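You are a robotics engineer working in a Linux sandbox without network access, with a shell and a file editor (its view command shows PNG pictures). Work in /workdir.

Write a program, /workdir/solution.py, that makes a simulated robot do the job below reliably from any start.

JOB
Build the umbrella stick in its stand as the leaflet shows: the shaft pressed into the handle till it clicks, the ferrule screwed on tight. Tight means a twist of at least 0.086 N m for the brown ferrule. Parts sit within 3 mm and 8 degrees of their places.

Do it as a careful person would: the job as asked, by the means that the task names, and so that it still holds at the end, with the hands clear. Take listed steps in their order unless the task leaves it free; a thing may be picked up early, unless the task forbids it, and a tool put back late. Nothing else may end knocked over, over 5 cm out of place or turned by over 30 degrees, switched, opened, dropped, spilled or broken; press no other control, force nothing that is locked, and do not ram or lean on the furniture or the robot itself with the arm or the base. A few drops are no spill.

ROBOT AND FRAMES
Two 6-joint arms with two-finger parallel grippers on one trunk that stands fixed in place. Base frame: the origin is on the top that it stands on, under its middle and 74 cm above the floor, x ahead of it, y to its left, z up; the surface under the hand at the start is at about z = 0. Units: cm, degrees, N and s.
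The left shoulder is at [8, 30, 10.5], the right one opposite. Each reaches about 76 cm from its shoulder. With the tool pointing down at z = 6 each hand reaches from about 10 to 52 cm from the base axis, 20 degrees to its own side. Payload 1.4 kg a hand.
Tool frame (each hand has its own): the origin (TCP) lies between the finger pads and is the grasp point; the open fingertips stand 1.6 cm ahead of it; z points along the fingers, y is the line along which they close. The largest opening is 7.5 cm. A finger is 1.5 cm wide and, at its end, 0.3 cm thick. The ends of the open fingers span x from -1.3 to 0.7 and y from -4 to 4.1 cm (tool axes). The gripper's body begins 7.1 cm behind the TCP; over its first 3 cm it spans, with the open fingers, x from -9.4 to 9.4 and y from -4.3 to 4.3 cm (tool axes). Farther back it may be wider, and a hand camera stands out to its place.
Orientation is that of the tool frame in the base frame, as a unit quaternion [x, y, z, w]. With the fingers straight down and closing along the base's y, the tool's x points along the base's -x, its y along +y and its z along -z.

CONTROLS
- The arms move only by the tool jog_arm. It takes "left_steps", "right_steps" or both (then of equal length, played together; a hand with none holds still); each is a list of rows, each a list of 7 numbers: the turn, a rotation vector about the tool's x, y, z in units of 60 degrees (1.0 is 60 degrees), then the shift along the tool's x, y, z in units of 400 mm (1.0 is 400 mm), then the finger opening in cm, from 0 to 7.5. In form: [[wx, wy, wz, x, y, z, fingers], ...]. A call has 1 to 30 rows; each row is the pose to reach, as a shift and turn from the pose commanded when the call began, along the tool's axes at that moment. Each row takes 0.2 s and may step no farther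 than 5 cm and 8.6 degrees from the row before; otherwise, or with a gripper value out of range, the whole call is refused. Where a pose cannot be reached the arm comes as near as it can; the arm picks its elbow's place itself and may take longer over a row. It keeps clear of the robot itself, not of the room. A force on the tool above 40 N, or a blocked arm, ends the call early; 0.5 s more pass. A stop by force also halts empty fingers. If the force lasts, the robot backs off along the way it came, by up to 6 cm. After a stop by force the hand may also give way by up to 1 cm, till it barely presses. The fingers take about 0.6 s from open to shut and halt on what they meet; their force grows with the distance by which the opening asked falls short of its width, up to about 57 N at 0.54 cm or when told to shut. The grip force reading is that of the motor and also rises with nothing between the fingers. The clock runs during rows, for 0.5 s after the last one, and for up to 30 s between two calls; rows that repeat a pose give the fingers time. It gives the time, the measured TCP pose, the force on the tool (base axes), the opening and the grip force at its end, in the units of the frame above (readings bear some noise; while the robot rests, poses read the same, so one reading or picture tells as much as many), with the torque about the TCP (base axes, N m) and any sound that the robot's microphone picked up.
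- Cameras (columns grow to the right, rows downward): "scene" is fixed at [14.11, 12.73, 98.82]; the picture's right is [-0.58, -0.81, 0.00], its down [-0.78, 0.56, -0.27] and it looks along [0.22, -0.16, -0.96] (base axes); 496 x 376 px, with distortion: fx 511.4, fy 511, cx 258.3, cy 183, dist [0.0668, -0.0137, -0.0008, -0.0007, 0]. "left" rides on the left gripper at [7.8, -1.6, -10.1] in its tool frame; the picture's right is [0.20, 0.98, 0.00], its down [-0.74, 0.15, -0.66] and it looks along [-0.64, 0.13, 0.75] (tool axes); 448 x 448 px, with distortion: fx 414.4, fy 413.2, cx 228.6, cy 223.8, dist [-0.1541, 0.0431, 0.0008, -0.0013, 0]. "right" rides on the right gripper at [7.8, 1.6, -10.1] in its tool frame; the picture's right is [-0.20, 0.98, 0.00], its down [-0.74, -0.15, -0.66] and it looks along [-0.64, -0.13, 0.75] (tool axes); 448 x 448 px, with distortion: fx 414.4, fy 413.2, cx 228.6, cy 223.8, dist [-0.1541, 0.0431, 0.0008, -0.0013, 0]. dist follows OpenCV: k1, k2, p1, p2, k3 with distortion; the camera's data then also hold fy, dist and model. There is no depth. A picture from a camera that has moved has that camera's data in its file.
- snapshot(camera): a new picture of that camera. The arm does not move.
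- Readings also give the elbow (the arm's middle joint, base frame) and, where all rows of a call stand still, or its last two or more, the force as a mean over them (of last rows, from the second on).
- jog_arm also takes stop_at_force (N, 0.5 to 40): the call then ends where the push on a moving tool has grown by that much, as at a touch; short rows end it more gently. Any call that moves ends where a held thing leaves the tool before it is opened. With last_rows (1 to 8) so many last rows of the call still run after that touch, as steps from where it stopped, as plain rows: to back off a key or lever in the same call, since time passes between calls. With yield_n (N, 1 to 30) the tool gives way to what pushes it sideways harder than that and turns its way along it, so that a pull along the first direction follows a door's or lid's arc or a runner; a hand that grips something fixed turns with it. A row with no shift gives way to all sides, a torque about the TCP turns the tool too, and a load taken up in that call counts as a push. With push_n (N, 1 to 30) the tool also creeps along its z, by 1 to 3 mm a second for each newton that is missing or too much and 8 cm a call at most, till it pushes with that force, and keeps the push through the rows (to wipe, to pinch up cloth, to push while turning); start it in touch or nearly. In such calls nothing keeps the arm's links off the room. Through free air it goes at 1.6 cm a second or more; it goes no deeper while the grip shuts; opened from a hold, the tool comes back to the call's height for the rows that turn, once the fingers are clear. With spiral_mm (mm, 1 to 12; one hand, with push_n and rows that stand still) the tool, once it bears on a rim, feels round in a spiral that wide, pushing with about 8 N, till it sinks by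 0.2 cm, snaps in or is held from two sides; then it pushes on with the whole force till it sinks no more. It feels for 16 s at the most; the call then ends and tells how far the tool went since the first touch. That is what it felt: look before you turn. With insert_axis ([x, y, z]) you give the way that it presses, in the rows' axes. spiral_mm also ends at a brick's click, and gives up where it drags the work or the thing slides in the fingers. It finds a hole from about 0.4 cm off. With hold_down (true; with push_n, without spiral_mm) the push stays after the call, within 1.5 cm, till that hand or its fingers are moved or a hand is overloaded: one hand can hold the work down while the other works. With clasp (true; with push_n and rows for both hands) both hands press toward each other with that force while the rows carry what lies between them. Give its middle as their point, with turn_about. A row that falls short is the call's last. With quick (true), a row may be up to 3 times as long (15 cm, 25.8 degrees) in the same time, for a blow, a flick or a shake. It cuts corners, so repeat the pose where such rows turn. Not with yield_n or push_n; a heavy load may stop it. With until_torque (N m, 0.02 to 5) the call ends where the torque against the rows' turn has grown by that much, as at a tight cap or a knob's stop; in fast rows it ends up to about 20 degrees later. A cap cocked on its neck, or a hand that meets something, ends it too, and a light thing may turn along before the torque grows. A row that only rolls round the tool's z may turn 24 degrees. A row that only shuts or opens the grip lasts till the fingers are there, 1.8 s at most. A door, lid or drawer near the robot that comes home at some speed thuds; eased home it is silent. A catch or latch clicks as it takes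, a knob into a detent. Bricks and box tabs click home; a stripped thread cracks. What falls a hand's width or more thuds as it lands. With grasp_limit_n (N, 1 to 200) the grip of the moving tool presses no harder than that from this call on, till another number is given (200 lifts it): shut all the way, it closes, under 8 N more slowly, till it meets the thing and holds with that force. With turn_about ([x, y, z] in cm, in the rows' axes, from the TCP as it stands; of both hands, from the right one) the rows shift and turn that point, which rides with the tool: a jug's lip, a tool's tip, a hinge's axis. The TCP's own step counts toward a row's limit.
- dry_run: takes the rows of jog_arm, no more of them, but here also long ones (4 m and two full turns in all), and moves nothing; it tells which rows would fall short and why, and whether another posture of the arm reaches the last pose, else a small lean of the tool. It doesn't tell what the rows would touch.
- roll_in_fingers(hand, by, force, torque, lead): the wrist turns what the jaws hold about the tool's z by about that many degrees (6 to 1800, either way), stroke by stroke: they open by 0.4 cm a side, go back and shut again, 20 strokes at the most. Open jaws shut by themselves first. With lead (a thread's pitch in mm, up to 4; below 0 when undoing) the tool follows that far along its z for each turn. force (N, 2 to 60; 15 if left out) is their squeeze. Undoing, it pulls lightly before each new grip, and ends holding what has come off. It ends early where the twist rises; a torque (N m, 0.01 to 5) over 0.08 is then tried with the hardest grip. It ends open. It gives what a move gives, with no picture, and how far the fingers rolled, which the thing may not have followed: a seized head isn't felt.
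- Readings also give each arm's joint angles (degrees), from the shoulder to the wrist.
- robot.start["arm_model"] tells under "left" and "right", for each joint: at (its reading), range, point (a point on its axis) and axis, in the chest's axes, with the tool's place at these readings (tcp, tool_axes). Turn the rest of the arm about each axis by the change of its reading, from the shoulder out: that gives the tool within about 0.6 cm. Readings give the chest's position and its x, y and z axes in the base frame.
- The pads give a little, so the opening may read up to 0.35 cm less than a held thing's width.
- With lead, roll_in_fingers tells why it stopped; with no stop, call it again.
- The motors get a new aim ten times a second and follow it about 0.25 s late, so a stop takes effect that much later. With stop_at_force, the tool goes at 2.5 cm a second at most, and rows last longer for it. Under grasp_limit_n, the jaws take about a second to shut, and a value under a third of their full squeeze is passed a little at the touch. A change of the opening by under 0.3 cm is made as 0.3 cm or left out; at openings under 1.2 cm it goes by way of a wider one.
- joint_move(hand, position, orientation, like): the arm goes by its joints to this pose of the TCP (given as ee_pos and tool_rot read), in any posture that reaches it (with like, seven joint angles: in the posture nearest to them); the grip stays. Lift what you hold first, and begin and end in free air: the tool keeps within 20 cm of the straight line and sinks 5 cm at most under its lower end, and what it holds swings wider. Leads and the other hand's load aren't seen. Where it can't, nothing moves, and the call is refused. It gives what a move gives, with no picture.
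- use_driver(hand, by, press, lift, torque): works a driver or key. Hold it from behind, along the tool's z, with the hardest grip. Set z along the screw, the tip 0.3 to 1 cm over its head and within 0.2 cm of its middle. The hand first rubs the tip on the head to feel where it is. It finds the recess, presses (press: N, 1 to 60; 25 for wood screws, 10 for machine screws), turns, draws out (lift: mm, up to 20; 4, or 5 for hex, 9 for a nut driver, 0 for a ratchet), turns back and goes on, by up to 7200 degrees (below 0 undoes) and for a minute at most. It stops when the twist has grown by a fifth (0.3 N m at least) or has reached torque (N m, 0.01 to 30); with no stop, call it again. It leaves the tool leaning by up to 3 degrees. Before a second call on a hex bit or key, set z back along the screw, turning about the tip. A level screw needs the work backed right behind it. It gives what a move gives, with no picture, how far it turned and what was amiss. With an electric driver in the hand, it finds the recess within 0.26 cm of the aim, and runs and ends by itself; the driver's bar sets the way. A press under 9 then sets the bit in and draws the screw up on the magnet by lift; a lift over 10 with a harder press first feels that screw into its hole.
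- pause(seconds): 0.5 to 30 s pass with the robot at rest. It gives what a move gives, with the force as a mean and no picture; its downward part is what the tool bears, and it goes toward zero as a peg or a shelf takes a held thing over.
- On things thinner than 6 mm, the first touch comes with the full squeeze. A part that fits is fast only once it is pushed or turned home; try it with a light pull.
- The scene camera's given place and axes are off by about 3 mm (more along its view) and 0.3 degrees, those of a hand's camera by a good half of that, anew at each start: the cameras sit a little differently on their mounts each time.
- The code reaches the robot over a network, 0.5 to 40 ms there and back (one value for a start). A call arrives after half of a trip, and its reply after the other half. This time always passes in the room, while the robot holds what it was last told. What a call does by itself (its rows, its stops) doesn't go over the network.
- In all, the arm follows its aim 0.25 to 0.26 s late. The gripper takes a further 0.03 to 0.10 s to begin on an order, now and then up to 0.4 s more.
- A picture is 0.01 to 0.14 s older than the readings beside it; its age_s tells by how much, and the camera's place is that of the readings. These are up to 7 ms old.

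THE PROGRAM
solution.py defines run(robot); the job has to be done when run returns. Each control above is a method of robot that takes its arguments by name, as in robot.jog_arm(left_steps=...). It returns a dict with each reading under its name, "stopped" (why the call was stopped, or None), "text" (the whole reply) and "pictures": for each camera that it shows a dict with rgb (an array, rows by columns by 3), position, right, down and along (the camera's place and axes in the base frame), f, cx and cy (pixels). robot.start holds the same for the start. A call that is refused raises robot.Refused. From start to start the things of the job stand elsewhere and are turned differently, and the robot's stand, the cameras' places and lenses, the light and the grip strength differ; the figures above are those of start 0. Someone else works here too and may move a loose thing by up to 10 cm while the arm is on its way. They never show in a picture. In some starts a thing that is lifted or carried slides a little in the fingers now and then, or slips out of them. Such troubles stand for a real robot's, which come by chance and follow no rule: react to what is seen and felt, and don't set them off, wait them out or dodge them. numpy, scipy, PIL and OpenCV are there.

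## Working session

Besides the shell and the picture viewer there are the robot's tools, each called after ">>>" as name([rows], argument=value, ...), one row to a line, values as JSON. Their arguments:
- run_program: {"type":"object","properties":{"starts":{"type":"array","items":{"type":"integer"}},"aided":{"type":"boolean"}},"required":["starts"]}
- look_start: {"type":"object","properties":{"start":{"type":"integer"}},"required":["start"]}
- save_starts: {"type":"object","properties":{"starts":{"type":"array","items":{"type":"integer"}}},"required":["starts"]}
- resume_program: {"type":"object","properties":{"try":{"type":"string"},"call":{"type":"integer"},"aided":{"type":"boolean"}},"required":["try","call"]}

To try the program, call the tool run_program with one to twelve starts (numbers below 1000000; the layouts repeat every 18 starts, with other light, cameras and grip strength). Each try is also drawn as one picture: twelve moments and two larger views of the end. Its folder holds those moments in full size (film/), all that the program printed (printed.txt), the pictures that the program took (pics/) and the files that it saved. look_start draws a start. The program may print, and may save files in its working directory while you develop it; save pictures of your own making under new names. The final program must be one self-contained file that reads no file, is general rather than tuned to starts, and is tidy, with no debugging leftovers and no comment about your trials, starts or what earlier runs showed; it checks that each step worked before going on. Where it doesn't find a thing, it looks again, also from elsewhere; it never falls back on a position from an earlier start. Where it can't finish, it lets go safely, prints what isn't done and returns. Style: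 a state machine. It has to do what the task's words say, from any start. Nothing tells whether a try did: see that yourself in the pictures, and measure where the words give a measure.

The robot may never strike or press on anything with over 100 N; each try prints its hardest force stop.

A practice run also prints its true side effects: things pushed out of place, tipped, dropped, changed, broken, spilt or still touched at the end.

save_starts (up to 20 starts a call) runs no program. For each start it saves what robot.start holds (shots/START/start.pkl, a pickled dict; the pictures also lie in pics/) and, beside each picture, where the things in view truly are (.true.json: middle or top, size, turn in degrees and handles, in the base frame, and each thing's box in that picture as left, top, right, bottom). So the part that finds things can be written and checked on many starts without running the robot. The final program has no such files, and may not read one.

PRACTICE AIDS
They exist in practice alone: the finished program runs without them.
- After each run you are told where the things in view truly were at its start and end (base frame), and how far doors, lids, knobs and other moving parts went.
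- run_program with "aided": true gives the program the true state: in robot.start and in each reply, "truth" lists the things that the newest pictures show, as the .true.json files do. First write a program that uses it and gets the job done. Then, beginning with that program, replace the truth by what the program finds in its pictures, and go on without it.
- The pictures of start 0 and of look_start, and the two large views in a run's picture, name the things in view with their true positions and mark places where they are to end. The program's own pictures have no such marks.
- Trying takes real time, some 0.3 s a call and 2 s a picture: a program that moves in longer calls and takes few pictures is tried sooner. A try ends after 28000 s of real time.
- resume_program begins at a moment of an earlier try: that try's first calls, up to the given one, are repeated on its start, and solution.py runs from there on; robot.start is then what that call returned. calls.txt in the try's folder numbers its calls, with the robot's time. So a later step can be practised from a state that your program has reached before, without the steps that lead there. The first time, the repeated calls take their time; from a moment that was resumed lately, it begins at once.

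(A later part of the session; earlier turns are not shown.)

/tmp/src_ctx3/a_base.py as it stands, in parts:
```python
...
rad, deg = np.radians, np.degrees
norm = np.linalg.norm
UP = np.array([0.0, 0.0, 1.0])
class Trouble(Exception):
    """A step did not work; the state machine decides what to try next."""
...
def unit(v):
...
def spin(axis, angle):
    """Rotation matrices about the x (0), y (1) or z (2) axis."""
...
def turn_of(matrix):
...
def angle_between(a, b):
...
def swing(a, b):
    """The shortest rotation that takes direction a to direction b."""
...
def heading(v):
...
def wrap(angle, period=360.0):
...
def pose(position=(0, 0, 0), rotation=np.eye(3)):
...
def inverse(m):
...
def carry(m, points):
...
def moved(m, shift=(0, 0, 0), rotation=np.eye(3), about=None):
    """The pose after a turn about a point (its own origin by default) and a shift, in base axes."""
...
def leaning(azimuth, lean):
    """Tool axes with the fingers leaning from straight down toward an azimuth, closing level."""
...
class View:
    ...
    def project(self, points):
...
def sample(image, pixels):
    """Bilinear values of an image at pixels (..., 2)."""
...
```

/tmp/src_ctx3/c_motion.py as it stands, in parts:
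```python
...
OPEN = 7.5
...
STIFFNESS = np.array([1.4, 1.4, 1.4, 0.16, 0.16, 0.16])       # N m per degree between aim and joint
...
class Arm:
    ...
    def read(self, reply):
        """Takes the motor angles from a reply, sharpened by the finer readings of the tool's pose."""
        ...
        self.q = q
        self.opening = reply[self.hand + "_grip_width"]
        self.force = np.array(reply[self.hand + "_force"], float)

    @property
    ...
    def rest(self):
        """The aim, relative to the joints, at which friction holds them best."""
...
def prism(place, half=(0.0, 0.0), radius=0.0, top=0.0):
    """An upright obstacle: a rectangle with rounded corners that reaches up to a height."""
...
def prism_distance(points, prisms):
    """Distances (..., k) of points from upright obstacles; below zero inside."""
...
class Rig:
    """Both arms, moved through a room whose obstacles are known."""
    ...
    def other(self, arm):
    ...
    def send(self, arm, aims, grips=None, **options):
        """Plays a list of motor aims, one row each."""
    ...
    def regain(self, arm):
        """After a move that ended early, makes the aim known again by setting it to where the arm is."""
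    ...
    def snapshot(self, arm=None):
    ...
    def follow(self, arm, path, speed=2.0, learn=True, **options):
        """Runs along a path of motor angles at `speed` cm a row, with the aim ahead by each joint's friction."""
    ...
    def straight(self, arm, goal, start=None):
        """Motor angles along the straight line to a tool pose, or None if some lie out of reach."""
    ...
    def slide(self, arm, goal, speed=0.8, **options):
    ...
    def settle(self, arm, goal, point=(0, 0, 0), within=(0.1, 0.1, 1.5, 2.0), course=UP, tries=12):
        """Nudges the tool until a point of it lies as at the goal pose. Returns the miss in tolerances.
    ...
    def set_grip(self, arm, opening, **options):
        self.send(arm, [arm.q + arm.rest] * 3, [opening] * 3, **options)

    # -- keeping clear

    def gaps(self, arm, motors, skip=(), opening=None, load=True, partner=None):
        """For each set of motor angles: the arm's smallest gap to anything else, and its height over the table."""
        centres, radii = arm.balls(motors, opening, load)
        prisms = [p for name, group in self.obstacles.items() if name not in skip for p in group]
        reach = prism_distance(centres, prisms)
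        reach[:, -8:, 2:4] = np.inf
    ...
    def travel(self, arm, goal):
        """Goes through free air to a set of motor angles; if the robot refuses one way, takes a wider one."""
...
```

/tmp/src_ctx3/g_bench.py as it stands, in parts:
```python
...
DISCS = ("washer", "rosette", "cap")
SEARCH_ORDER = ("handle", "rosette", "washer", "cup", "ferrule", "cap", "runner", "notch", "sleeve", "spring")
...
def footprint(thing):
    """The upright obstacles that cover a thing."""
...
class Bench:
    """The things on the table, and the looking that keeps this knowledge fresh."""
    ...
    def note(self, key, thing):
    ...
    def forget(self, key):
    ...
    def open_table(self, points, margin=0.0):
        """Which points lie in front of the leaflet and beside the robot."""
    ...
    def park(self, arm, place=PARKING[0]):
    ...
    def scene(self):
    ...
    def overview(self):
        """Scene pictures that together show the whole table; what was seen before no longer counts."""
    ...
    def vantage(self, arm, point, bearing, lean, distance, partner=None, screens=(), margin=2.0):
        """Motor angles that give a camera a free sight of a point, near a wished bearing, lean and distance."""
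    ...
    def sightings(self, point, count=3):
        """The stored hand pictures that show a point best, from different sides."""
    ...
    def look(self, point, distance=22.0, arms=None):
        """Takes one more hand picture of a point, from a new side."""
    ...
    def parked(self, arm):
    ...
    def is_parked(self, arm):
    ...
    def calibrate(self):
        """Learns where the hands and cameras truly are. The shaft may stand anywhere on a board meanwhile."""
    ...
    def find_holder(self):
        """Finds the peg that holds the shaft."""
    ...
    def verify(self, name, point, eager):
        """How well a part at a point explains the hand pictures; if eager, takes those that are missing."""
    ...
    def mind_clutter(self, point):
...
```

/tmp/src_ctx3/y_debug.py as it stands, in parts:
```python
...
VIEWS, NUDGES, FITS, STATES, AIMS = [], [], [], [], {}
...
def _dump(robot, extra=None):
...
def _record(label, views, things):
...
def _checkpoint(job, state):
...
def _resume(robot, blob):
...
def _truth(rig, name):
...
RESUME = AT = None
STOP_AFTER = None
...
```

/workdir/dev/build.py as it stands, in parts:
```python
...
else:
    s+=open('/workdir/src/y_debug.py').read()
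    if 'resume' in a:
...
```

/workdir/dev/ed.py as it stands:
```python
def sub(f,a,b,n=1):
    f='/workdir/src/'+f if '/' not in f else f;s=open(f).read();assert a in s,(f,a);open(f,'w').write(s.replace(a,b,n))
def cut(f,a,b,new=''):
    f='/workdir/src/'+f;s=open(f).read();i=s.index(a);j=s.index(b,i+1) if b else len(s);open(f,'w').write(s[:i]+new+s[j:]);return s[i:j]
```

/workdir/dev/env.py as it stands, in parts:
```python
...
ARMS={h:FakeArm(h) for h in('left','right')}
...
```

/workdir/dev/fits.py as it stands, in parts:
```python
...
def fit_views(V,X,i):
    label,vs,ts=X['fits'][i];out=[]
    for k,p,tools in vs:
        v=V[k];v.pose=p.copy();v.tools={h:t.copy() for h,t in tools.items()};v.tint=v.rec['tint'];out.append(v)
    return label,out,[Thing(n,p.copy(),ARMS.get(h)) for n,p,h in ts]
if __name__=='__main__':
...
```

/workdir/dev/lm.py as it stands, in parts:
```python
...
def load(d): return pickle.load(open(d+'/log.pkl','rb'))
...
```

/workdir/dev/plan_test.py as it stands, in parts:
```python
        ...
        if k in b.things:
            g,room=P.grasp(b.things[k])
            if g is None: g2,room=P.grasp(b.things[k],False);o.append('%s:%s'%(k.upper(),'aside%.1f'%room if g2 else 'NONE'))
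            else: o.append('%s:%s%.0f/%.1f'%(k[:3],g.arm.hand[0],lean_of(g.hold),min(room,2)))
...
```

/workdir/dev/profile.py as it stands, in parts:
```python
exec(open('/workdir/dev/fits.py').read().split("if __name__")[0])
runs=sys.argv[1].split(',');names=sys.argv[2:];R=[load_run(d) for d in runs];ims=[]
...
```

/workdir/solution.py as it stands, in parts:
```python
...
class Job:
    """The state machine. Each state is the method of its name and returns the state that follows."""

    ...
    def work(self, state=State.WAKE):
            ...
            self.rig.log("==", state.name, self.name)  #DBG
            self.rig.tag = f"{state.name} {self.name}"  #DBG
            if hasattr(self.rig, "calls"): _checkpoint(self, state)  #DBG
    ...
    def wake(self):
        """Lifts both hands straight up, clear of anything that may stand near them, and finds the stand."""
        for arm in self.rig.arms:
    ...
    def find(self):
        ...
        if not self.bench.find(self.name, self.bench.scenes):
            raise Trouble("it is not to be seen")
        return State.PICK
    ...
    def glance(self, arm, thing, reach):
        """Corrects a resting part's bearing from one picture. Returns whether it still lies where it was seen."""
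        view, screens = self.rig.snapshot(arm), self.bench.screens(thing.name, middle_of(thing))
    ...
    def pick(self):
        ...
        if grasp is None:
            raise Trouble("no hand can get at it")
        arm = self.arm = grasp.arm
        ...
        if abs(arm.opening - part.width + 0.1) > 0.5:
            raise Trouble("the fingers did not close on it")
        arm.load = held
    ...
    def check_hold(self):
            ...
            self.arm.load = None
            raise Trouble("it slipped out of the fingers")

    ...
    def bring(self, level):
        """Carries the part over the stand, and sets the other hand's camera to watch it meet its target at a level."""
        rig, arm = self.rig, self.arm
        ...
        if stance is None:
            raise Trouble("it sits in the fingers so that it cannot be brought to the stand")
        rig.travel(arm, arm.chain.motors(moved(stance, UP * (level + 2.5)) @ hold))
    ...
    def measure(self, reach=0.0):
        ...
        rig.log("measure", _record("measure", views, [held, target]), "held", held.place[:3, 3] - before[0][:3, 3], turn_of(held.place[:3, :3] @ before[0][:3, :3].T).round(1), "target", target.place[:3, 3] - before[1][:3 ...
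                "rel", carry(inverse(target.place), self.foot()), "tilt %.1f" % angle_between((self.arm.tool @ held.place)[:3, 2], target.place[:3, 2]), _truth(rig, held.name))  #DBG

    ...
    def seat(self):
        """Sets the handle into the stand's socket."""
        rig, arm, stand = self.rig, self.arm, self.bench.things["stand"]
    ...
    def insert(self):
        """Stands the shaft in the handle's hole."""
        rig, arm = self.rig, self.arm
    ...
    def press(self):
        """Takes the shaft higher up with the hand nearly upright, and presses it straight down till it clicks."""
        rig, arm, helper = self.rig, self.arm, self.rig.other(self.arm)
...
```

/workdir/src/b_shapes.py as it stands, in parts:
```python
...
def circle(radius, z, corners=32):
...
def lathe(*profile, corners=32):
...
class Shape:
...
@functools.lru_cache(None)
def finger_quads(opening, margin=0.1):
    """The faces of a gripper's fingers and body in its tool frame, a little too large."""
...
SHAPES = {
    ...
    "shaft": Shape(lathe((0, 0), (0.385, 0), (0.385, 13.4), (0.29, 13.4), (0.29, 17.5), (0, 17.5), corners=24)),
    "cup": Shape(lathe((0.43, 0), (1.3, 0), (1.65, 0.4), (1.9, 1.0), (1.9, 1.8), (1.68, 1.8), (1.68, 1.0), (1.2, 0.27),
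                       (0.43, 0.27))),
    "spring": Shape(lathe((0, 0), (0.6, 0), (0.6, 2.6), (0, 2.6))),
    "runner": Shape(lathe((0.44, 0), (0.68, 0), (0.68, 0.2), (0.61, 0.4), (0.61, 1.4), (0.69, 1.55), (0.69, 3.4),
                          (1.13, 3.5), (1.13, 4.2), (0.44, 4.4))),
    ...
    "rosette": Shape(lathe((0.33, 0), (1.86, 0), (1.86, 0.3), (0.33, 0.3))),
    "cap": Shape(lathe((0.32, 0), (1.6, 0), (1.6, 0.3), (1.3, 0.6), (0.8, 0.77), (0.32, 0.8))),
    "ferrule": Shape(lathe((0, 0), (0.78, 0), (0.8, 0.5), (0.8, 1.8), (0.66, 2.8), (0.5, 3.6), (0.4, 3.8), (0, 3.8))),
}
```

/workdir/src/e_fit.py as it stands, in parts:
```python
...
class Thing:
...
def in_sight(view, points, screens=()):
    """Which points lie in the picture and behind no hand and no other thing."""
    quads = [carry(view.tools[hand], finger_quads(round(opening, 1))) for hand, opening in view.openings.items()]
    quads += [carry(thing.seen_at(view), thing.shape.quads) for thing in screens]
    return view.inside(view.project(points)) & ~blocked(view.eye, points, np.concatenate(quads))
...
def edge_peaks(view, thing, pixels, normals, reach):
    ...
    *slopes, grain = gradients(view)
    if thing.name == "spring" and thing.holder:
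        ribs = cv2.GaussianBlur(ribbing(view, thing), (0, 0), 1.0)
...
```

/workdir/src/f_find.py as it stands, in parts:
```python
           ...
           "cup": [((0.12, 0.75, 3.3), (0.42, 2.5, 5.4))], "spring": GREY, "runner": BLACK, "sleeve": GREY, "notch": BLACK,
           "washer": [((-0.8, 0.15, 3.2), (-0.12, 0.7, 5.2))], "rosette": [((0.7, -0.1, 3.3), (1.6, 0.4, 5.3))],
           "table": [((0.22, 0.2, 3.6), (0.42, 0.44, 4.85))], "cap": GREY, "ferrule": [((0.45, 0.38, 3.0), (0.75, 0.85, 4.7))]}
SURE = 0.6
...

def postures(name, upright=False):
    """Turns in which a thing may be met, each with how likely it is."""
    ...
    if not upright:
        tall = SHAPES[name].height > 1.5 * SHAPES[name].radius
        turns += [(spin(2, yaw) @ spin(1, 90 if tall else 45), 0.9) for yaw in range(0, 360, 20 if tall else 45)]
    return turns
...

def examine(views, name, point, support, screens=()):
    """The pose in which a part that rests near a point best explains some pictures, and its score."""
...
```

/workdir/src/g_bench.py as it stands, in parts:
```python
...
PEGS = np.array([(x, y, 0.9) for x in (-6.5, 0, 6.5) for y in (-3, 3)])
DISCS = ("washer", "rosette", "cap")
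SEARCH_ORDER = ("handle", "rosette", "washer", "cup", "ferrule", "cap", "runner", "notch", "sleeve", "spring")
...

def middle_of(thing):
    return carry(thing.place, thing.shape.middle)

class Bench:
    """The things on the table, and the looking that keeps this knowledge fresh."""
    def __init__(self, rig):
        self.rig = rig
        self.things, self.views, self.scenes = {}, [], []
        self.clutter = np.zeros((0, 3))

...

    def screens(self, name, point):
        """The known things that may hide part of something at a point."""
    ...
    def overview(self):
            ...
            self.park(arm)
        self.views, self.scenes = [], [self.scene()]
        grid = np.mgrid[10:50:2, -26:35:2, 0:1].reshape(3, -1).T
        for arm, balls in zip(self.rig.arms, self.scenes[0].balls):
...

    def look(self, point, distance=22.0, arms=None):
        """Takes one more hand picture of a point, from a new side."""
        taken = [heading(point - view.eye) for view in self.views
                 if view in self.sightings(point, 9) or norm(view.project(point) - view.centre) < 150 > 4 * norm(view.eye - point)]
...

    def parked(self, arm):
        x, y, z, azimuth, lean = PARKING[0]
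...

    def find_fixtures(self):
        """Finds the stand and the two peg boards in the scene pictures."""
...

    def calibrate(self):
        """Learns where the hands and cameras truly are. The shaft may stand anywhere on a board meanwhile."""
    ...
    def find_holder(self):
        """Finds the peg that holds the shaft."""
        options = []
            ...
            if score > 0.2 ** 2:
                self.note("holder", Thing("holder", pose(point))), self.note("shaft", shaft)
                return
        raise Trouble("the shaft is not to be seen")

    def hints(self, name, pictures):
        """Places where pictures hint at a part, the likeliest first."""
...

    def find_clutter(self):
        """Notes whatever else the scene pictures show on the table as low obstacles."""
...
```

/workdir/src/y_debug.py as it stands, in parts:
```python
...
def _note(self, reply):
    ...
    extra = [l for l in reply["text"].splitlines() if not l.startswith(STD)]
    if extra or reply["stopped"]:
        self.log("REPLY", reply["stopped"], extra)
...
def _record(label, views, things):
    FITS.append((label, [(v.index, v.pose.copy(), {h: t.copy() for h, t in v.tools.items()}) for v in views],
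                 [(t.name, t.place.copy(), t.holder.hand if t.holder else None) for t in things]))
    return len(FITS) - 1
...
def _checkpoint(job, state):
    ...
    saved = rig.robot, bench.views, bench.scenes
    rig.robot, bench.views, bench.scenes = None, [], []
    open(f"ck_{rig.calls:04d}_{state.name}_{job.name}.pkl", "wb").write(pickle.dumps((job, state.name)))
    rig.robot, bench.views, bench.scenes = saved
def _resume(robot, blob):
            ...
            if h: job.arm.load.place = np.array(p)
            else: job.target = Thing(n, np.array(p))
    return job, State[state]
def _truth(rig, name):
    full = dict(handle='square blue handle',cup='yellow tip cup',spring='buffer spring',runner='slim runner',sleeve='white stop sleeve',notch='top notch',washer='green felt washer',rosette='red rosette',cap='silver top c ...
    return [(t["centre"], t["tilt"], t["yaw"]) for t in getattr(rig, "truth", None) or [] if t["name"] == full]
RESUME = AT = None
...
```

```bash
cd /workdir; python3 - <<'E'
exec(open('/workdir/dev/ed.py').read())
# shapes
cut('b_shapes.py','    "cup": Shape','    "spring"','''    "cup": Shape(lathe((0.43, 0), (1.3, 0), (1.62, 0.36), (1.84, 0.68), (1.9, 0.9), (1.9, 1.8), (1.68, 1.8), (1.68, 1.0),
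                       (1.2, 0.27), (0.43, 0.27))),
''')
cut('b_shapes.py','    "runner": Shape','    "washer"','''    "runner": Shape(lathe((0.44, 0), (0.68, 0), (0.68, 0.22), (0.54, 0.44), (0.54, 1.33), (0.685, 1.52), (0.685, 3.4),
                          (1.13, 3.45), (1.13, 4.2), (0.44, 4.4))),
    "sleeve": Shape(lathe((0.44, 0), (0.68, 0), (0.68, 2.2), (0.44, 2.2))),
    "notch": Shape(lathe((0.32, 0), (0.685, 0), (0.685, 0.4), (1.18, 0.46), (1.18, 1.15), (0.6, 1.3), (0.32, 1.3))),
''')
cut('b_shapes.py','    "cap": Shape','    "ferrule"','''    "cap": Shape(lathe((0.32, 0), (1.6, 0), (1.6, 0.36), (1.42, 0.58), (1.15, 0.71), (0.8, 0.8), (0.32, 0.84))),
''')
sub('b_shapes.py','(0.78, 0), (0.8, 0.5), (0.8, 1.8)','(0.795, 0), (0.795, 1.8)')
sub('e_fit.py','''    quads = [carry(view.tools[hand], finger_quads(round(opening, 1))) for hand, opening in view.openings.items()]
''','''    quads = [carry(view.tools[hand], finger_quads(round(opening, 1), 0.1 if view.arm and view.arm.hand == hand else 0.18))
             for hand, opening in view.openings.items()]
''')
sub('b_shapes.py','def finger_quads(opening, margin=0.1)','def finger_quads(opening, margin)')
# find
cut('f_find.py','def examine',None,'''def roughness(view, thing):
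    """How much fine pattern a picture shows on the wall of an upright tube."""
    place, shape = thing.seen_at(view), thing.shape
    eye = carry(inverse(place), view.eye)
    wall = np.vstack([circle(shape.radius, z) for z in np.linspace(0.2, 0.7, 8) * shape.height])
    wall = wall[unit(wall[:, :2]) @ unit(eye[:2]) > 0.6]
    grey = np.log(view.rgb.astype(np.float32).mean(2) + 30)
    detail = cv2.GaussianBlur(grey, (0, 0), 0.7) - cv2.GaussianBlur(grey, (0, 0), 1.6)
    return np.median(abs(sample(detail, view.project(carry(place, wall)))))


def examine(views, name, point, support, screens=()):
    """The pose in which a part that rests near a point best explains some pictures, and its score."""
    shape, options, results = SHAPES[name], [], []
    for rotation, weight in postures(name):
        if weight < 1 and max(option[0] for option in options) > SURE + 0.1:
            break
        rise = -((shape.points - shape.middle) @ rotation[2]).min()
        thing = Thing(name, pose([*point[:2], support(name, point) + rise + 0.1] - rotation @ shape.middle, rotation))
        options.append((weight * locate(views, thing, (1.4, 1.4, 0.35), screens)[0], weight, thing))
    cameras = {view: VIEW_DOUBT for view in views}
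    for _, weight, thing in sorted(options, key=lambda option: -option[0])[:4]:
        tilt = 1e-3 if weight == 1 and is_tall(name) else 12
        found = fit(views, {thing: [0.3, 0.3, 0.15, tilt, tilt, 12], **cameras}, screens, keep=False)
        if tilt > 1 and tilt_of(thing) < (20 if is_tall(name) else 6):
            thing.place = moved(thing.place, rotation=swing(thing.place[:3, 2], UP), about=middle_of(thing))
        scores = [locate([view], thing.at(thing.place), (0.08, 0.08, 0.08), screens) for view in views]
        score = np.mean([score for score, used in scores if used] or 0)
        results.append((np.sqrt(weight) * score * (0.3 + np.mean([share for share, _ in found.values()])), score, thing))
    _, score, thing = max(results, key=lambda result: result[0])
    if name in ("spring", "sleeve"):
        ribbed = np.clip(np.mean([roughness(view, thing) for view in views]) / 0.012 - 0.9, 0, 1)
        score *= 0.4 + 0.6 * (ribbed if name == "spring" else 1 - ribbed)
    return score, thing
''')
sub('f_find.py','''        tall = SHAPES[name].height > 1.5 * SHAPES[name].radius
''','''        tall = is_tall(name)
''')
sub('f_find.py','def postures','''def is_tall(name):
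    return SHAPES[name].height > 1.5 * SHAPES[name].radius


def tilt_of(thing):
    return angle_between(thing.place[:3, 2], UP)


def middle_of(thing):
    return carry(thing.place, thing.shape.middle)


def postures''')
sub('f_find.py','wall of an upright tube','wall of a tube')
cut('g_bench.py','def middle_of','class Bench')
# bench
sub('g_bench.py','''        self.things, self.views, self.scenes = {}, [], []
''','''        self.things, self.views, self.scenes, self.tried = {}, [], [], []
''')
sub('g_bench.py','''        self.views, self.scenes = [], [self.scene()]
''','''        self.views, self.scenes, self.tried = [], [self.scene()], []
''')
cut('g_bench.py','        taken = [heading(point - view.eye) for view in self.views','    def parked','''        taken = [heading(point - view.eye) for view in self.sightings(point, 9)]
        taken += [bearing for spot, bearing in self.tried if norm(spot - point) < 3]
        options = []
        for arm in self.rig.arms:
            radial = heading(point - arm.chain.base)
            for bearing in radial + np.array([0, -50, 50]):
                if all(abs(wrap(bearing - other)) > 30 for other in taken):
                    cost, goal = self.vantage(arm, point, bearing, lean, distance, self.parked(self.rig.other(arm)))
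                    options.append((cost + 2 * self.is_parked(arm) + abs(bearing - radial) / 50, goal, arm, bearing))
        _, goal, arm, bearing = min(options, key=lambda option: option[0], default=[None] * 4)
        if goal is not None:
            self.tried.append((point, bearing))
            self.park(self.rig.other(arm))
            self.rig.travel(arm, goal)
            self.views.append(self.rig.snapshot(arm))
        return goal is not None

''')
sub('g_bench.py','def look(self, point, distance=22.0, arms=None):','def look(self, point, distance=22.0, lean=5):')
cut('g_bench.py','    def find_fixtures','    def calibrate','''    def find_fixture(self, name):
        """Finds the stand or a peg board in the scene pictures, away from those that are known."""
        known = [thing.place[:2, 3] for thing in self.things.values() if thing.name in ("stand", "board")]

        def allowed(points):
            return np.all([points[:, 0] < 50, abs(points[:, 1]) < 32, *(norm(points[:, :2] - p, axis=1) > 9 for p in known)], 0)

        options = [(score, thing, view) for view in self.scenes for score, thing in hunt(view, name, allowed, lambda *_: 0.0, True, 3)]
        score, thing, view = max(options, key=lambda option: option[0], default=(0, None, None))
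        self.rig.log("fixture", name, round(score, 2), thing and thing.place[:3, 3])  #DBG
        if score < 0.15:
            raise Trouble(f"the {name} is not to be seen")
        fit([view], {thing: [1, 1, 1e-3, 1e-3, 1e-3, 5]})
        return thing

    def find_fixtures(self):
        self.rig.tints["scene"] = table_tint(self.scenes)
        for view in self.scenes:
            view.tint = self.rig.tints["scene"]
        self.things.clear()
        for key in ("stand", *BOARDS):
            self.note(key, self.find_fixture(key.split()[0]))

    def follow_boards(self):
        """Notes where a board that was moved lies now, and moves along what it carries."""
        for key in BOARDS:
            before = self.things[key]
            if max(locate([view], before.at(before.place), (0.5, 0.5, 0))[0] for view in self.scenes) > 0.25:
                continue
            del self.things[key]
            try:
                now = self.find_fixture("board").place
            finally:
                self.things[key] = before
            turned = spin(2, wrap(heading(now[:3, 0]) - heading(before.place[:3, 0]), 180))
            change = moved(before.place, now[:3, 3] - before.place[:3, 3], turned) @ inverse(before.place)
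            for name, thing in list(self.things.items()):
                if np.all(abs(carry(inverse(before.place), thing.place[:3, 3])[:2]) < (10, 6.25)):
                    self.note(name, thing.at(change @ thing.place))

''')
sub('g_bench.py','DISCS = (','BOARDS = ("board 1", "board 2")\nDISCS = (')
sub('g_bench.py','''                self.note("holder", Thing("holder", pose(point))), self.note("shaft", shaft)
                return
        raise Trouble("the shaft is not to be seen")
''','''                self.note("holder", Thing("holder", pose(point)))
                self.note("shaft", shaft)
                return True
        return False
''')
sub('g_bench.py','"""Finds the peg that holds the shaft."""','"""Finds the peg in which the shaft stands; returns whether there is one."""')
sub('g_bench.py','    def find_clutter','''    def sweep(self, name):
        """Looks for a part with the hands' cameras, patch by patch of the table."""
        for y, xs in zip((0, 16, 30, -16, -30), itertools.cycle([(16, 32, 48), (48, 32, 16)])):
            for x in xs:
                if self.look(np.array([x, y, 1.0]), 30) and self.find(name, self.views[-1:]):
                    return True
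        return False

    def find_clutter''')
E
cat > src/h_plan.py <<'E'


# ------------------------------------------------------------------------------ planning grasps

TIP = np.array([0.15, 0.0, 1.6])        # the middle of the fingers' end edge, in the tool frame
SOCKET_RIM, HANDLE_TOP, SHAFT_STEP, SHAFT_TIP = 3.25, 6.4, 17.3, 21.33      # heights in the stand

# In the leaflet's order: height of the fingertips on the part, its width there, the squeeze (N), the height of its seat.
Part = collections.namedtuple("Part", "grip width squeeze seat")
PARTS = {"handle": Part(3.6, 3.0, 25, 0.8), "shaft": Part(4.8, 0.77, 200, 3.83), "cup": Part(0.8, 3.8, 8, 6.42),
         "spring": Part(1.8, 1.2, 8, 6.7), "runner": Part(3.2, 2.26, 9, 9.3), "sleeve": Part(1.35, 1.36, 10, 13.7),
         "notch": Part(0.65, 2.36, 12, 17.32), "washer": Part(-0.25, 2.8, 7, 18.62), "rosette": Part(-0.25, 3.72, 7, 18.92),
         "cap": Part(-0.25, 3.2, 8, 19.22), "ferrule": Part(1.2, 1.6, 12, 20.03)}
REVERSIBLE = ("spring", "sleeve", "washer", "rosette")
Grasp = collections.namedtuple("Grasp", "arm hold opening rise")


def hold_on(name, azimuth, lean, depth=0.0, flat=False):
    """A tool pose in a part's own frame. A disc that lies flat is taken with the fingertips' lower corners."""
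    rotation = leaning(azimuth, lean)
    beyond, height = 0.7 if name == "shaft" else 0.25, PARTS[name].grip
    if flat:
        beyond, height = 0.55 * np.cos(rad(lean)) - 0.12, 0.55 * np.sin(rad(lean)) + 0.1
    return pose(spin(2, azimuth) @ (beyond, 0, height) - rotation @ (TIP - depth * UP), rotation)


def lean_of(tool):
    """The fingers' lean from straight down, below zero when the camera's side is up."""
    return deg(np.arctan2(-tool[2, 0], -tool[2, 2]))


def azimuth_of(tool):
    return heading(np.cross(tool[:3, 1], UP))


def squared_up(thing):
    """Turns a part's frame within its symmetry, so that its y axis is as level as can be and it points upward."""
    place = thing.place
    if thing.name in REVERSIBLE and place[2, 2] < -0.3:
        place = place @ pose(2 * thing.shape.middle, spin(0, 180))
    yaw = heading(place[2, :2]) if place[2, 2] < 0.995 else 0.0
    return place @ pose(rotation=spin(2, 90 * round(yaw / 90) if thing.name == "handle" else yaw))


class Planner:
    """Chooses how to take a part so that it can be brought to its place."""

    def __init__(self, rig, bench):
        self.rig, self.bench = rig, bench

    def reaches(self, arm, tools, opening, skip=()):
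        """The arm's gaps at some tool poses with the other arm parked, or None if one is out of reach."""
        motors = [arm.chain.motors(tool, 2.5) for tool in tools]
        if any(q is None for q in motors):
            return None
        partner = self.bench.parked(self.rig.other(arm))
        gaps = [self.rig.gaps(arm, q, skip, opening, False, partner) for q in motors]
        return np.min(gaps, (1, 2))

    def stance(self, arm, name, hold):
        """The part's upright pose over the stand, at height zero, in which an arm brings it to its seat best."""
        stand, seat = self.bench.things["stand"].place, PARTS[name].seat
        heights = (seat, seat + 6.0) if name in ("handle", "shaft") else (max(seat, 10.0), SHAFT_TIP + 2.2)
        radial = heading(stand[:3, 3] - arm.chain.base) - azimuth_of(hold)
        yaws = radial + np.array([0, 12, -12, 25, -25, 40, -40])
        if name == "handle":
            yaws = sorted(heading(stand[:3, 0]) + np.arange(4) * 90, key=lambda yaw: abs(wrap(yaw - radial)))[:2]
        for yaw in yaws:
            place = pose(stand[:3, 3], spin(2, yaw))
            gaps = self.reaches(arm, [moved(place, UP * z) @ hold for z in heights], PARTS[name].width + 1, ("stick", "stand", name))
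            if gaps is not None and gaps.min() > 0.6:
                return place
        return None

    def holds(self, thing, direct):
        """Ways to take a part, each with a cost: direct ones suit its way onto the stick, the others only lift it."""
        name, place = thing.name, squared_up(thing)
        lying, flat = bool(place[2, 2] < 0.5), self.bench.lies_flat(thing)
        frames = [place] + [place @ pose(2 * thing.shape.middle, spin(0, 180))] * (lying and name in REVERSIBLE)
        azimuths = range(0, 360, 90 if name == "handle" or lying else 12)
        if lying:
            leans = {60: 0, 56: 0.3, 64: 0.6} if direct else {56: 0, 90: 1, -90: 1, 75: 1.3, -75: 1.3, 105: 1.3, -105: 1.3}
        elif direct:
            leans = {57: 0, 60: 0.5, 54: 0.5} if name == "shaft" else {38: flat, 32: 0.6, 44: 0.6 + flat}
        else:
            leans = {15: 0, 0: 0.5, 30: 0.3, -15: 1}
        depths = (0.3, 0, -0.2) if lying else (0,) if flat else (0, -0.25)
        for frame, azimuth, lean, depth in itertools.product(frames, azimuths, leans, depths):
            hold = hold_on(name, azimuth, lean, depth, flat)
            tool = frame @ hold
            if -36 < lean_of(tool) < 62 and abs(tool[2, 1]) < 0.3:
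                yield leans[lean] + 4 * abs(tool[2, 1]) - 3 * depth, frame, hold

    def grasp(self, thing, direct=True):
        """The best grasp of a part, or None. Sets the part's frame to suit."""
        name, options = thing.name, []
        self.bench.mind_clutter(middle_of(thing))
        for (cost, frame, hold), arm in itertools.product(self.holds(thing, direct), self.rig.arms):
            q = arm.chain.motors(frame @ hold, 4.0)
            if q is not None:
                options.append((cost + (q[5] / 70) ** 2 + 8 / arm.chain.room(q), arm, frame, hold))
        skip = [name] + ["holder"] * (name == "shaft") + ["stick"] * self.bench.is_mounted(thing)
        best, fits = None, {}
        for cost, arm, frame, hold in sorted(options, key=lambda option: option[0]):
            if best is not None and cost > best[0]:
                break
            tool = frame @ hold
            rise = -5.5 * tool[:3, 2] + UP if name == "shaft" and frame[2, 2] > 0.5 else 4.5 * UP - 2 * tool[:3, 2]
            for spare in (1.7, 1.0):
                opening = PARTS[name].width + spare
                gaps = self.reaches(arm, [moved(tool, rise * s) for s in (0, 0.18, 0.55, 1)] + [moved(tool, 5.0 * UP)], opening, skip)
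                if gaps is None or gaps.min() < 0.1:
                    continue
                key = arm.hand, round(lean_of(hold))
                if direct and key not in fits:
                    fits[key] = self.stance(arm, name, hold) is not None
                total = cost + 5 * max(0, 1.0 - gaps[1:].min()) + 6 * max(0, 0.25 - gaps[0]) + 1.7 - spare
                if fits.get(key, True) and (best is None or total < best[0]):
                    best = total, frame, Grasp(arm, hold, opening, rise)
        if best is None:
            return None
        thing.place = best[1]
        return best[2]

    def will_be_free(self, thing):
        """Whether a hand will get at a part when the stick stands."""
        self.rig.obstacles["later"] = [prism(self.bench.things["stand"].place, radius=2.0, top=SHAFT_TIP)]
        try:
            return self.grasp(thing.at(thing.place)) is not None
        finally:
            del self.rig.obstacles["later"]

    def free_spots(self):
        """Places on the bare table with room all round, the roomiest first."""
        grid = np.mgrid[14:49:2, -24:33:2, 0:1].reshape(3, -1).T.astype(float)
        grid = grid[self.bench.open_table(grid, 5.0)]
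        others = [p for key, group in self.rig.obstacles.items() if key != "clutter" for p in group]
        others += [prism(pose(cell), radius=1.3, top=3) for cell in self.bench.clutter]
        room = np.minimum(prism_distance(grid, others).min(1), norm(grid - self.bench.things["stand"].place[:3, 3], axis=1) - 7)
        spots = []
        for k in np.argsort(0.05 * norm(grid - (30, 0, 0), axis=1) - np.minimum(room, 6)):
            if room[k] > 2.5 and all(norm(grid[k] - spot) > 3 for spot in spots):
                spots.append(grid[k])
        return spots[:12]

    def resting_place(self, arm):
        """Where to put the held part down, upright if it can be done, so that it can be taken for mounting."""
        held, spots, fallback = arm.load, self.free_spots(), None
        upright = lean_of(inverse(held.place))
        for lean, spot in itertools.product((upright, upright - 90 * np.sign(upright)), spots):
            self.bench.mind_clutter(spot)
            for swerve in (0, 45, -45, 90, -90, 135, -135, 180) if -37 < lean < 62 else ():
                rotation = leaning(heading(spot - arm.chain.base) + swerve, lean) @ held.place[:3, :3]
                rise = -((held.shape.points - held.shape.middle) @ rotation[2]).min()
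                place = pose(spot + rise * UP - rotation @ held.shape.middle, rotation)
                gaps = self.reaches(arm, [moved(place, UP * z) @ inverse(held.place) for z in (0, 6)], PARTS[held.name].width + 1.4)
                if gaps is not None and gaps.min() > 0.1:
                    fallback = place if fallback is None else fallback
                    if self.will_be_free(Thing(held.name, place)):
                        return place
        if fallback is None:
            raise Trouble("there is no room to put it down")
        return fallback
E
python3 - <<'E'
exec(open('/workdir/dev/ed.py').read())
sub('g_bench.py','    def screens(self','''    def lies_flat(self, thing):
        """Whether a disc lies on something that leaves no room under its rim."""
        if thing.name not in DISCS or tilt_of(thing) > 20 or self.is_mounted(thing):
            return False
        return self.support(thing.name, thing.place[:3, 3]) < 1.5

    def is_mounted(self, thing):
        return bool(norm((thing.place - self.things["stand"].place)[:2, 3]) < 1.5 and tilt_of(thing) < 20)

    def screens(self''')
E
cat > src/i_job.py <<'E'


# ---------------------------------------------------------------------------------- the job

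State = enum.Enum("State", "WAKE SURVEY NEXT FIND PICK SET_ASIDE SEAT INSERT PRESS THREAD SCREW CHECK RECOVER FINISH")
MOUNTING = {"handle": State.SEAT, "shaft": State.INSERT}
TIGHT = 0.086               # N m that the ferrule needs
TWIST_MARGIN = 0.035        # N m by which the measured twist has to pass that
PATIENCE = 6                # troubles that are put up with for one part


class Job:
    """The state machine. Each state is the method of its name and returns the state that follows."""

    def __init__(self, robot):
        self.rig = Rig(robot)
        self.bench = Bench(self.rig)
        self.planner = Planner(self.rig, self.bench)
        self.todo, self.name = list(PARTS), None
        self.arm, self.direct = self.rig.right, True
        self.target, self.joined = None, False
        self.troubles, self.set_asides, self.doubts = collections.Counter(), collections.Counter(), []

    def work(self, state=State.WAKE):
        while state is not None:
            self.rig.log("==", state.name, self.name)  #DBG
            self.rig.tag = f"{state.name} {self.name}"  #DBG
            if hasattr(self.rig, "calls"): _checkpoint(self, state)  #DBG
            if STOP_AFTER and STOP_AFTER == (state.name, self.name): return  #DBG
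            try:
                state = getattr(self, state.name.lower())()
            except (Trouble, ArithmeticError, LookupError, ValueError, cv2.error) as trouble:
                self.rig.log("TROUBLE", trouble, "" if isinstance(trouble, Trouble) else __import__("traceback").format_exc())  #DBG
                print(f"{(self.name or 'survey').capitalize()}: {trouble}.")
                self.troubles[self.name] += 1
                state = State.RECOVER if self.troubles[self.name] <= PATIENCE else State.FINISH

    # -- getting to know the table

    def wake(self):
        """Lifts both hands straight up, clear of anything that may stand near them, and finds the stand."""
        for arm in self.rig.arms:
            x, y, z = arm.tool[:3, 3]
            path = [arm.chain.motors(pose([x, y, h], leaning(0, np.interp(h, [13, 16, 25], [0, 14, 40]))), -3)
                    for h in np.linspace(z + 1, 25, 12)]
            if z < 20 and lean_of(arm.tool) < 10:
                self.rig.follow(arm, [q for q in path if q is not None], 1.5)
                self.rig.regain(arm)
        self.rig.obstacles["shaft"] = [prism(pose([35, 0, 0]), (20, 34), top=18.6)]
        self.bench.overview()
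        self.bench.find_fixtures()
        return State.SURVEY

    def survey(self):
        """Calibrates the arms and finds every part."""
        self.bench.calibrate()
        if not self.bench.find_holder():
            raise Trouble("the shaft is not to be seen")
        for name in SEARCH_ORDER:
            self.bench.find(name, self.bench.scenes)
        self.bench.find_clutter()
        return State.NEXT

    def next(self):
        """Chooses the next part; first comes any that lies so that the stick would bar the way to it."""
        if not self.todo:
            return State.FINISH
        self.name, self.direct, self.joined = self.todo[0], True, False
        for name in self.todo[2:] if "shaft" in self.todo else ():
            thing = self.bench.things.get(name)
            if thing and tilt_of(thing) > 20 and not self.set_asides[name] and not self.planner.will_be_free(thing):
                self.set_asides[name] += 1
                if self.planner.grasp(thing, False):
                    self.name, self.direct = name, False
                    break
        return State.PICK if self.name in self.bench.things else State.FIND

    def find(self):
        """Looks for a part that is not where it was: from above first, then with the hands' cameras."""
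        bench, name = self.bench, self.name
        bench.overview()
        bench.follow_boards()
        bench.forget(name)
        if not (name == "shaft" and bench.find_holder() or bench.find(name, bench.scenes) or bench.sweep(name)):
            raise Trouble("it is not to be seen")
        bench.find_clutter()
        return State.PICK

    # -- taking a part and putting it down

    def glance(self, arm, thing, reach):
        """Corrects a resting part's bearing from one picture. Returns whether it still lies where it was seen."""
        view, screens = self.rig.snapshot(arm), self.bench.screens(thing.name, middle_of(thing))
        before, camera, tilt = thing.place, view.pose, 1.0 if tilt_of(thing) > 3 else 1e-3
        score = locate([view], thing, (reach, reach, reach), screens)[0]
        fit([view], {thing: [1e-3, 1e-3, 1e-3, tilt, tilt, 3], view: [1e-3, 1e-3, 1e-3, 0.4, 0.4, 0.4]}, screens)
        shift = carry(camera @ inverse(view.pose), middle_of(thing)) - carry(before, thing.shape.middle)
        shift -= unit(middle_of(thing) - view.eye) * (shift @ unit(middle_of(thing) - view.eye))
        self.rig.log("glance", _record("glance", [view], [thing]), round(score, 2), shift, turn_of(thing.place[:3, :3] @ before[:3, :3].T), _truth(self.rig, thing.name))  #DBG
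        thing.place = moved(thing.place, carry(before, thing.shape.middle) + shift - middle_of(thing))
        return score > 0.25 and norm(shift) < reach

    def make_room(self, thing):
        """Turns to the nearest loose neighbour of a part that no hand can get at."""
        near = [(norm(middle_of(other) - middle_of(thing)), name) for name, other in self.bench.things.items()
                if name in self.todo and name not in (thing.name, "shaft", *DISCS) and self.set_asides[name] < 2]
        for distance, name in sorted(near):
            if distance < 12 and self.planner.grasp(self.bench.things[name], False):
                self.set_asides[name] += 1
                self.name, self.direct = name, False
                return State.PICK
        self.bench.forget(thing.name)
        raise Trouble("no hand can get at it")

    def pick(self):
        """Takes the part: so that it can be mounted if that can be done, or else so as to set it aside."""
        rig, name = self.rig, self.name
        thing, part = self.bench.things[name], PARTS[name]
        grasp, self.joined = self.planner.grasp(thing, self.direct), False
        if grasp is None and self.direct:
            grasp, self.direct = self.planner.grasp(thing, False), False
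        if grasp is None:
            return self.make_room(thing)
        arm = self.arm = grasp.arm
        rig.log("grasp", arm.hand, self.direct, "lean %.0f world %.0f az %.0f open %.1f" % (lean_of(grasp.hold), lean_of(thing.place @ grasp.hold), azimuth_of(thing.place @ grasp.hold), grasp.opening), thing.place[:3, 3])  #DBG
        self.bench.park(rig.other(arm))
        arm.grip = OPEN
        rig.travel(arm, arm.chain.motors(moved(thing.place @ grasp.hold, grasp.rise), 0.5))
        for share, reach in ((0.7, 0.6), (0.35, 0.5)):
            rig.slide(arm, moved(thing.place @ grasp.hold, share * grasp.rise), 0.8)
            if not self.glance(arm, thing, reach):
                raise Trouble("it is no longer where it was")
            arm.grip = grasp.opening
        goal = thing.place @ grasp.hold
        rig.slide(arm, goal, 0.5)
        rig.settle(arm, goal, TIP, (0.12, 0.1, 1.5, 2.0), tries=5)
        if self.bench.lies_flat(thing):
            self.sink(0.45, arm.tool[:3, 3])
        rig.squeeze(arm, part.squeeze)
        rig.log("gripped", arm.opening, STATES[-1][1][arm.hand][4])  #DBG
        if abs(arm.opening - part.width + 0.1) > 0.5:
            raise Trouble("the fingers did not close on it")
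        held = arm.load = Thing(name, inverse(arm.tool) @ thing.place, arm)
        axis = held.place[:3, 2]
        held.place = moved(held.place, rotation=swing(axis, axis * [1, 0, 1]), about=carry(held.place, UP * part.grip))
        held.place[1, 3] = 0
        self.bench.forget(name)
        rig.slide(arm, moved(arm.tool, 5.0 * UP), 0.6)
        view = rig.snapshot(arm)  #DBG
        rig.log("lifted", _record("lifted", [view], [held]), arm.opening, round(locate([view], held.at(held.place), (0.4, 0.2, 0.4))[0], 2), _truth(rig, name))  #DBG
        self.check_hold()
        return MOUNTING.get(name, State.THREAD) if self.direct else State.SET_ASIDE

    def check_hold(self):
        if self.arm.opening < max(PARTS[self.name].width - 0.9, 0.35):
            self.arm.load = None
            raise Trouble("it slipped out of the fingers")

    def let_go(self, spare=1.4):
        """Opens the fingers and draws the hand away: backward from the stand, upward from the table."""
        rig, arm = self.rig, self.arm
        rig.set_grip(arm, min(OPEN, PARTS[self.name].width + spare))
        arm.load, tool = None, arm.tool
        at_stand = norm((tool - self.bench.things["stand"].place)[:2, 3]) < 3.5
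        away = -5 * unit(np.cross(tool[:3, 1], UP)) + 0.5 * UP if at_stand else 4.5 * UP - 2 * tool[:3, 2]
        if rig.straight(arm, moved(tool, away)) is not None:
            rig.slide(arm, moved(tool, away), 0.8)

    def put_down(self):
        """Sets the held part on a free spot of the table, and returns that spot."""
        rig, arm = self.rig, self.arm
        place = self.planner.resting_place(arm)
        goal = place @ inverse(arm.load.place)
        rig.log("resting place", place[:3, 3], place[:3, 2], lean_of(goal))  #DBG
        self.bench.park(rig.other(arm))
        self.bench.mind_clutter(place[:3, 3])
        rig.travel(arm, arm.chain.motors(moved(goal, 6 * UP), 0.5))
        self.check_hold()
        rig.slide(arm, moved(goal, 0.8 * UP), 0.6)
        rig.slide(arm, moved(goal, -0.2 * UP), 0.3, learn=False)
        self.let_go()
        self.bench.note(self.name, Thing(self.name, place))
        return middle_of(self.bench.things[self.name])

    def set_aside(self):
        """Puts the part where it is easier to take, and looks at how it has come to rest."""
        bench, name = self.bench, self.name
        self.set_asides[name] += 1
        if self.set_asides[name] > PATIENCE:
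            return State.FINISH
        point = self.put_down()
        bench.views, bench.tried = [], []
        score, thing = bench.verify(name, point, True)
        if score < 0.35:
            raise Trouble("it did not stay where it was put")
        bench.note(name, thing)
        return State.NEXT

    # -- bringing a part to the stand

    def mounted(self):
        """The things that are in the stand, each where it belongs."""
        stand = self.bench.things["stand"].place
        return [Thing(name, stand @ pose(UP * part.seat)) for name, part in PARTS.items() if name not in self.todo]

    def built(self):
        """What the next part goes into or onto, as one thing with the stand's frame."""
        stand, names = self.bench.things["stand"], [thing.name for thing in self.mounted()]
        if not names:
            return stand.at(stand.place)
        names = [name for name in names[1:] if name != "spring"] or names
        lofts = [loft + UP * PARTS[name].seat for name in names for loft in SHAPES[name].lofts]
        return Thing(names[0], stand.place, shape=Shape(*lofts))

    def foot(self):
        return (self.arm.tool @ self.arm.load.place)[:3, 3]

    def height(self):
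        """How high the held part's foot is in the stand."""
        return carry(inverse(self.target.place), self.foot())[2]

    def mate(self, level, offset=(0, 0, 0)):
        """The tool pose that has the held part in line with the target, its foot at a level."""
        held, target = self.arm.load, self.target.place
        now = (self.arm.tool @ held.place)[:3, :3]
        rotation = swing(now[:, 2], target[:3, 2]) @ now
        if self.name == "handle":
            rotation = spin(2, wrap(heading(target[:3, 0]) - heading(rotation[:, 0]), 90)) @ rotation
        return pose(carry(target, UP * level) + offset, rotation) @ inverse(held.place)

    def bring(self, level):
        """Carries the part over the stand, and sets the other hand's camera to watch it meet its target at a level."""
        rig, arm, helper = self.rig, self.arm, self.rig.other(self.arm)
        self.target, hold = self.built(), inverse(arm.load.place)
        self.bench.mind_clutter(self.target.place[:3, 3])
        stance = self.planner.stance(arm, self.name, hold)
        if stance is None:
            self.direct = False
            raise Trouble("it sits in the fingers so that it cannot be brought to the stand")
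        rig.travel(arm, arm.chain.motors(moved(stance, UP * (level + 2.2)) @ hold, 0.5))
        working = arm.chain.motors(moved(stance, UP * level) @ hold, 0.5)
        bearing, point = azimuth_of(stance @ hold) - 90 * arm.chain.side, stance[:3, 3] + UP * (level + 0.5)
        helper.grip = OPEN
        rig.travel(helper, self.bench.vantage(helper, point, bearing, 50 if level > 10 else 38, 20, working)[1])
        self.check_hold()
        self.measure(0.8)
        rig.slide(arm, self.mate(level + 0.6), 0.5)

    def measure(self, reach=0.0):
        """Finds the held part and its target in both hands' pictures; the part may have slid or turned in the fingers."""
        rig, held, target = self.rig, self.arm.load, self.target
        self.check_hold()
        views = [rig.snapshot(self.arm), rig.snapshot(rig.other(self.arm))]
        before = held.place, target.place  #DBG
        seen = locate(views, target, (reach, reach, reach / 2), [held])[0] if reach else 1.0
        near, options = 0.45 if reach > 0.5 else 0.2, []
        for weight, tilt, span in [(1, 0, near), (0.88, 0, 1.0)] + [(0.8, tilt, 1.0) for tilt in (-10, 10, -20, 20, -30, 30)]:
            option = held.at(moved(held.place, rotation=spin(1, tilt), about=np.zeros(3)))
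            options.append((weight * locate(views, option, (span, 0.12, span), [target])[0], tilt, option.place))
            if options[0][0] > SURE:
                break
        score, tilt, held.place = max(options, key=lambda option: option[0])
        turning = 4.0 if tilt else 0.3 if self.name == "spring" else 1.3
        support = fit(views, {held: [0.12, 0.05, 0.12, 0.5, turning, 1.0], target: [0.15, 0.15, 0.1, 0.4, 0.4, 1.0], views[1]: 2 * VIEW_DOUBT})
        rig.log("measure", _record("measure", views, [held, target]), "%.2f/%.2f/%.2f" % (options[0][0], score, seen), "held", held.place[:3, 3] - before[0][:3, 3], turn_of(held.place[:3, :3] @ before[0][:3, :3].T)[1].round(1), "target", carry(target.place, UP * self.height()) - carry(before[1], UP * self.height()), (target.place[:2, 2] * 57.3).round(1), np.array([v[0] for v in support.values()]).round(1),  #DBG
                "rel", carry(inverse(target.place), self.foot()), "tilt %.1f" % angle_between((self.arm.tool @ held.place)[:3, 2], target.place[:3, 2]), _truth(rig, held.name))  #DBG

    def course(self, point):
        """How a point of the hand moves for each cm that it rises by the shoulder alone."""
        way = self.arm.chain.twists(self.arm.links, point)[:3, 1]
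        return way / way[2]

    def line_up(self, level, gap, play, offset):
        """Brings the foot to a gap over a level, so that sinking by the shoulder alone takes it into its target."""
        arm = self.arm
        within = np.array([play, 0.6 * gap, 1.3, 1.5 if self.name == "handle" else 10])
        for attempt in range(5):
            self.measure(0.4 if attempt == 0 else 0.0)
            course, foot = self.course(self.foot()), arm.load.place[:3, 3]
            goal = self.mate(level, offset + gap * course)
            if self.rig.settle(arm, goal, foot, within * (1.3 + 0.15 * attempt), course, 0) <= 1:
                return
            self.rig.settle(arm, goal, foot, within, course, 8)

    def sink(self, depth, point):
        """Lowers a point of the hand by the shoulder alone, which moves it straighter than all joints together do."""
        arm = self.arm
        q = arm.q  #DBG
        aims, slope = np.tile(arm.q + arm.rest, (6, 1)), arm.chain.twists(arm.links, point)[2, 1]
        aims[:, 1] = arm.q[1] + arm.lag[1, 1] - depth / slope * np.array([0.3, 0.55, 0.8, 1, 1, 1])
        self.rig.send(arm, aims)
        self.rig.log("sank", round(depth, 2), "dq", arm.q - q, arm.force)  #DBG

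    def enter(self, level, play, tries=6):
        """Gets the part's foot past an edge at a level; when it catches, lifts it and aims anew, a little beside."""
        for attempt in range(tries):
            offset = 0.5 * play * min(attempt, 4) * spin(2, 137 * attempt)[:, 0]
            self.line_up(level, 0.45 if self.name in ("shaft", "spring") else 0.33, play, offset)
            upright = self.target.place
            self.sink(self.height() - level + 0.85, self.foot())
            self.measure(0.4)
            height, beside = self.height(), norm(carry(inverse(self.target.place), self.foot())[:2])
            self.target.place = upright
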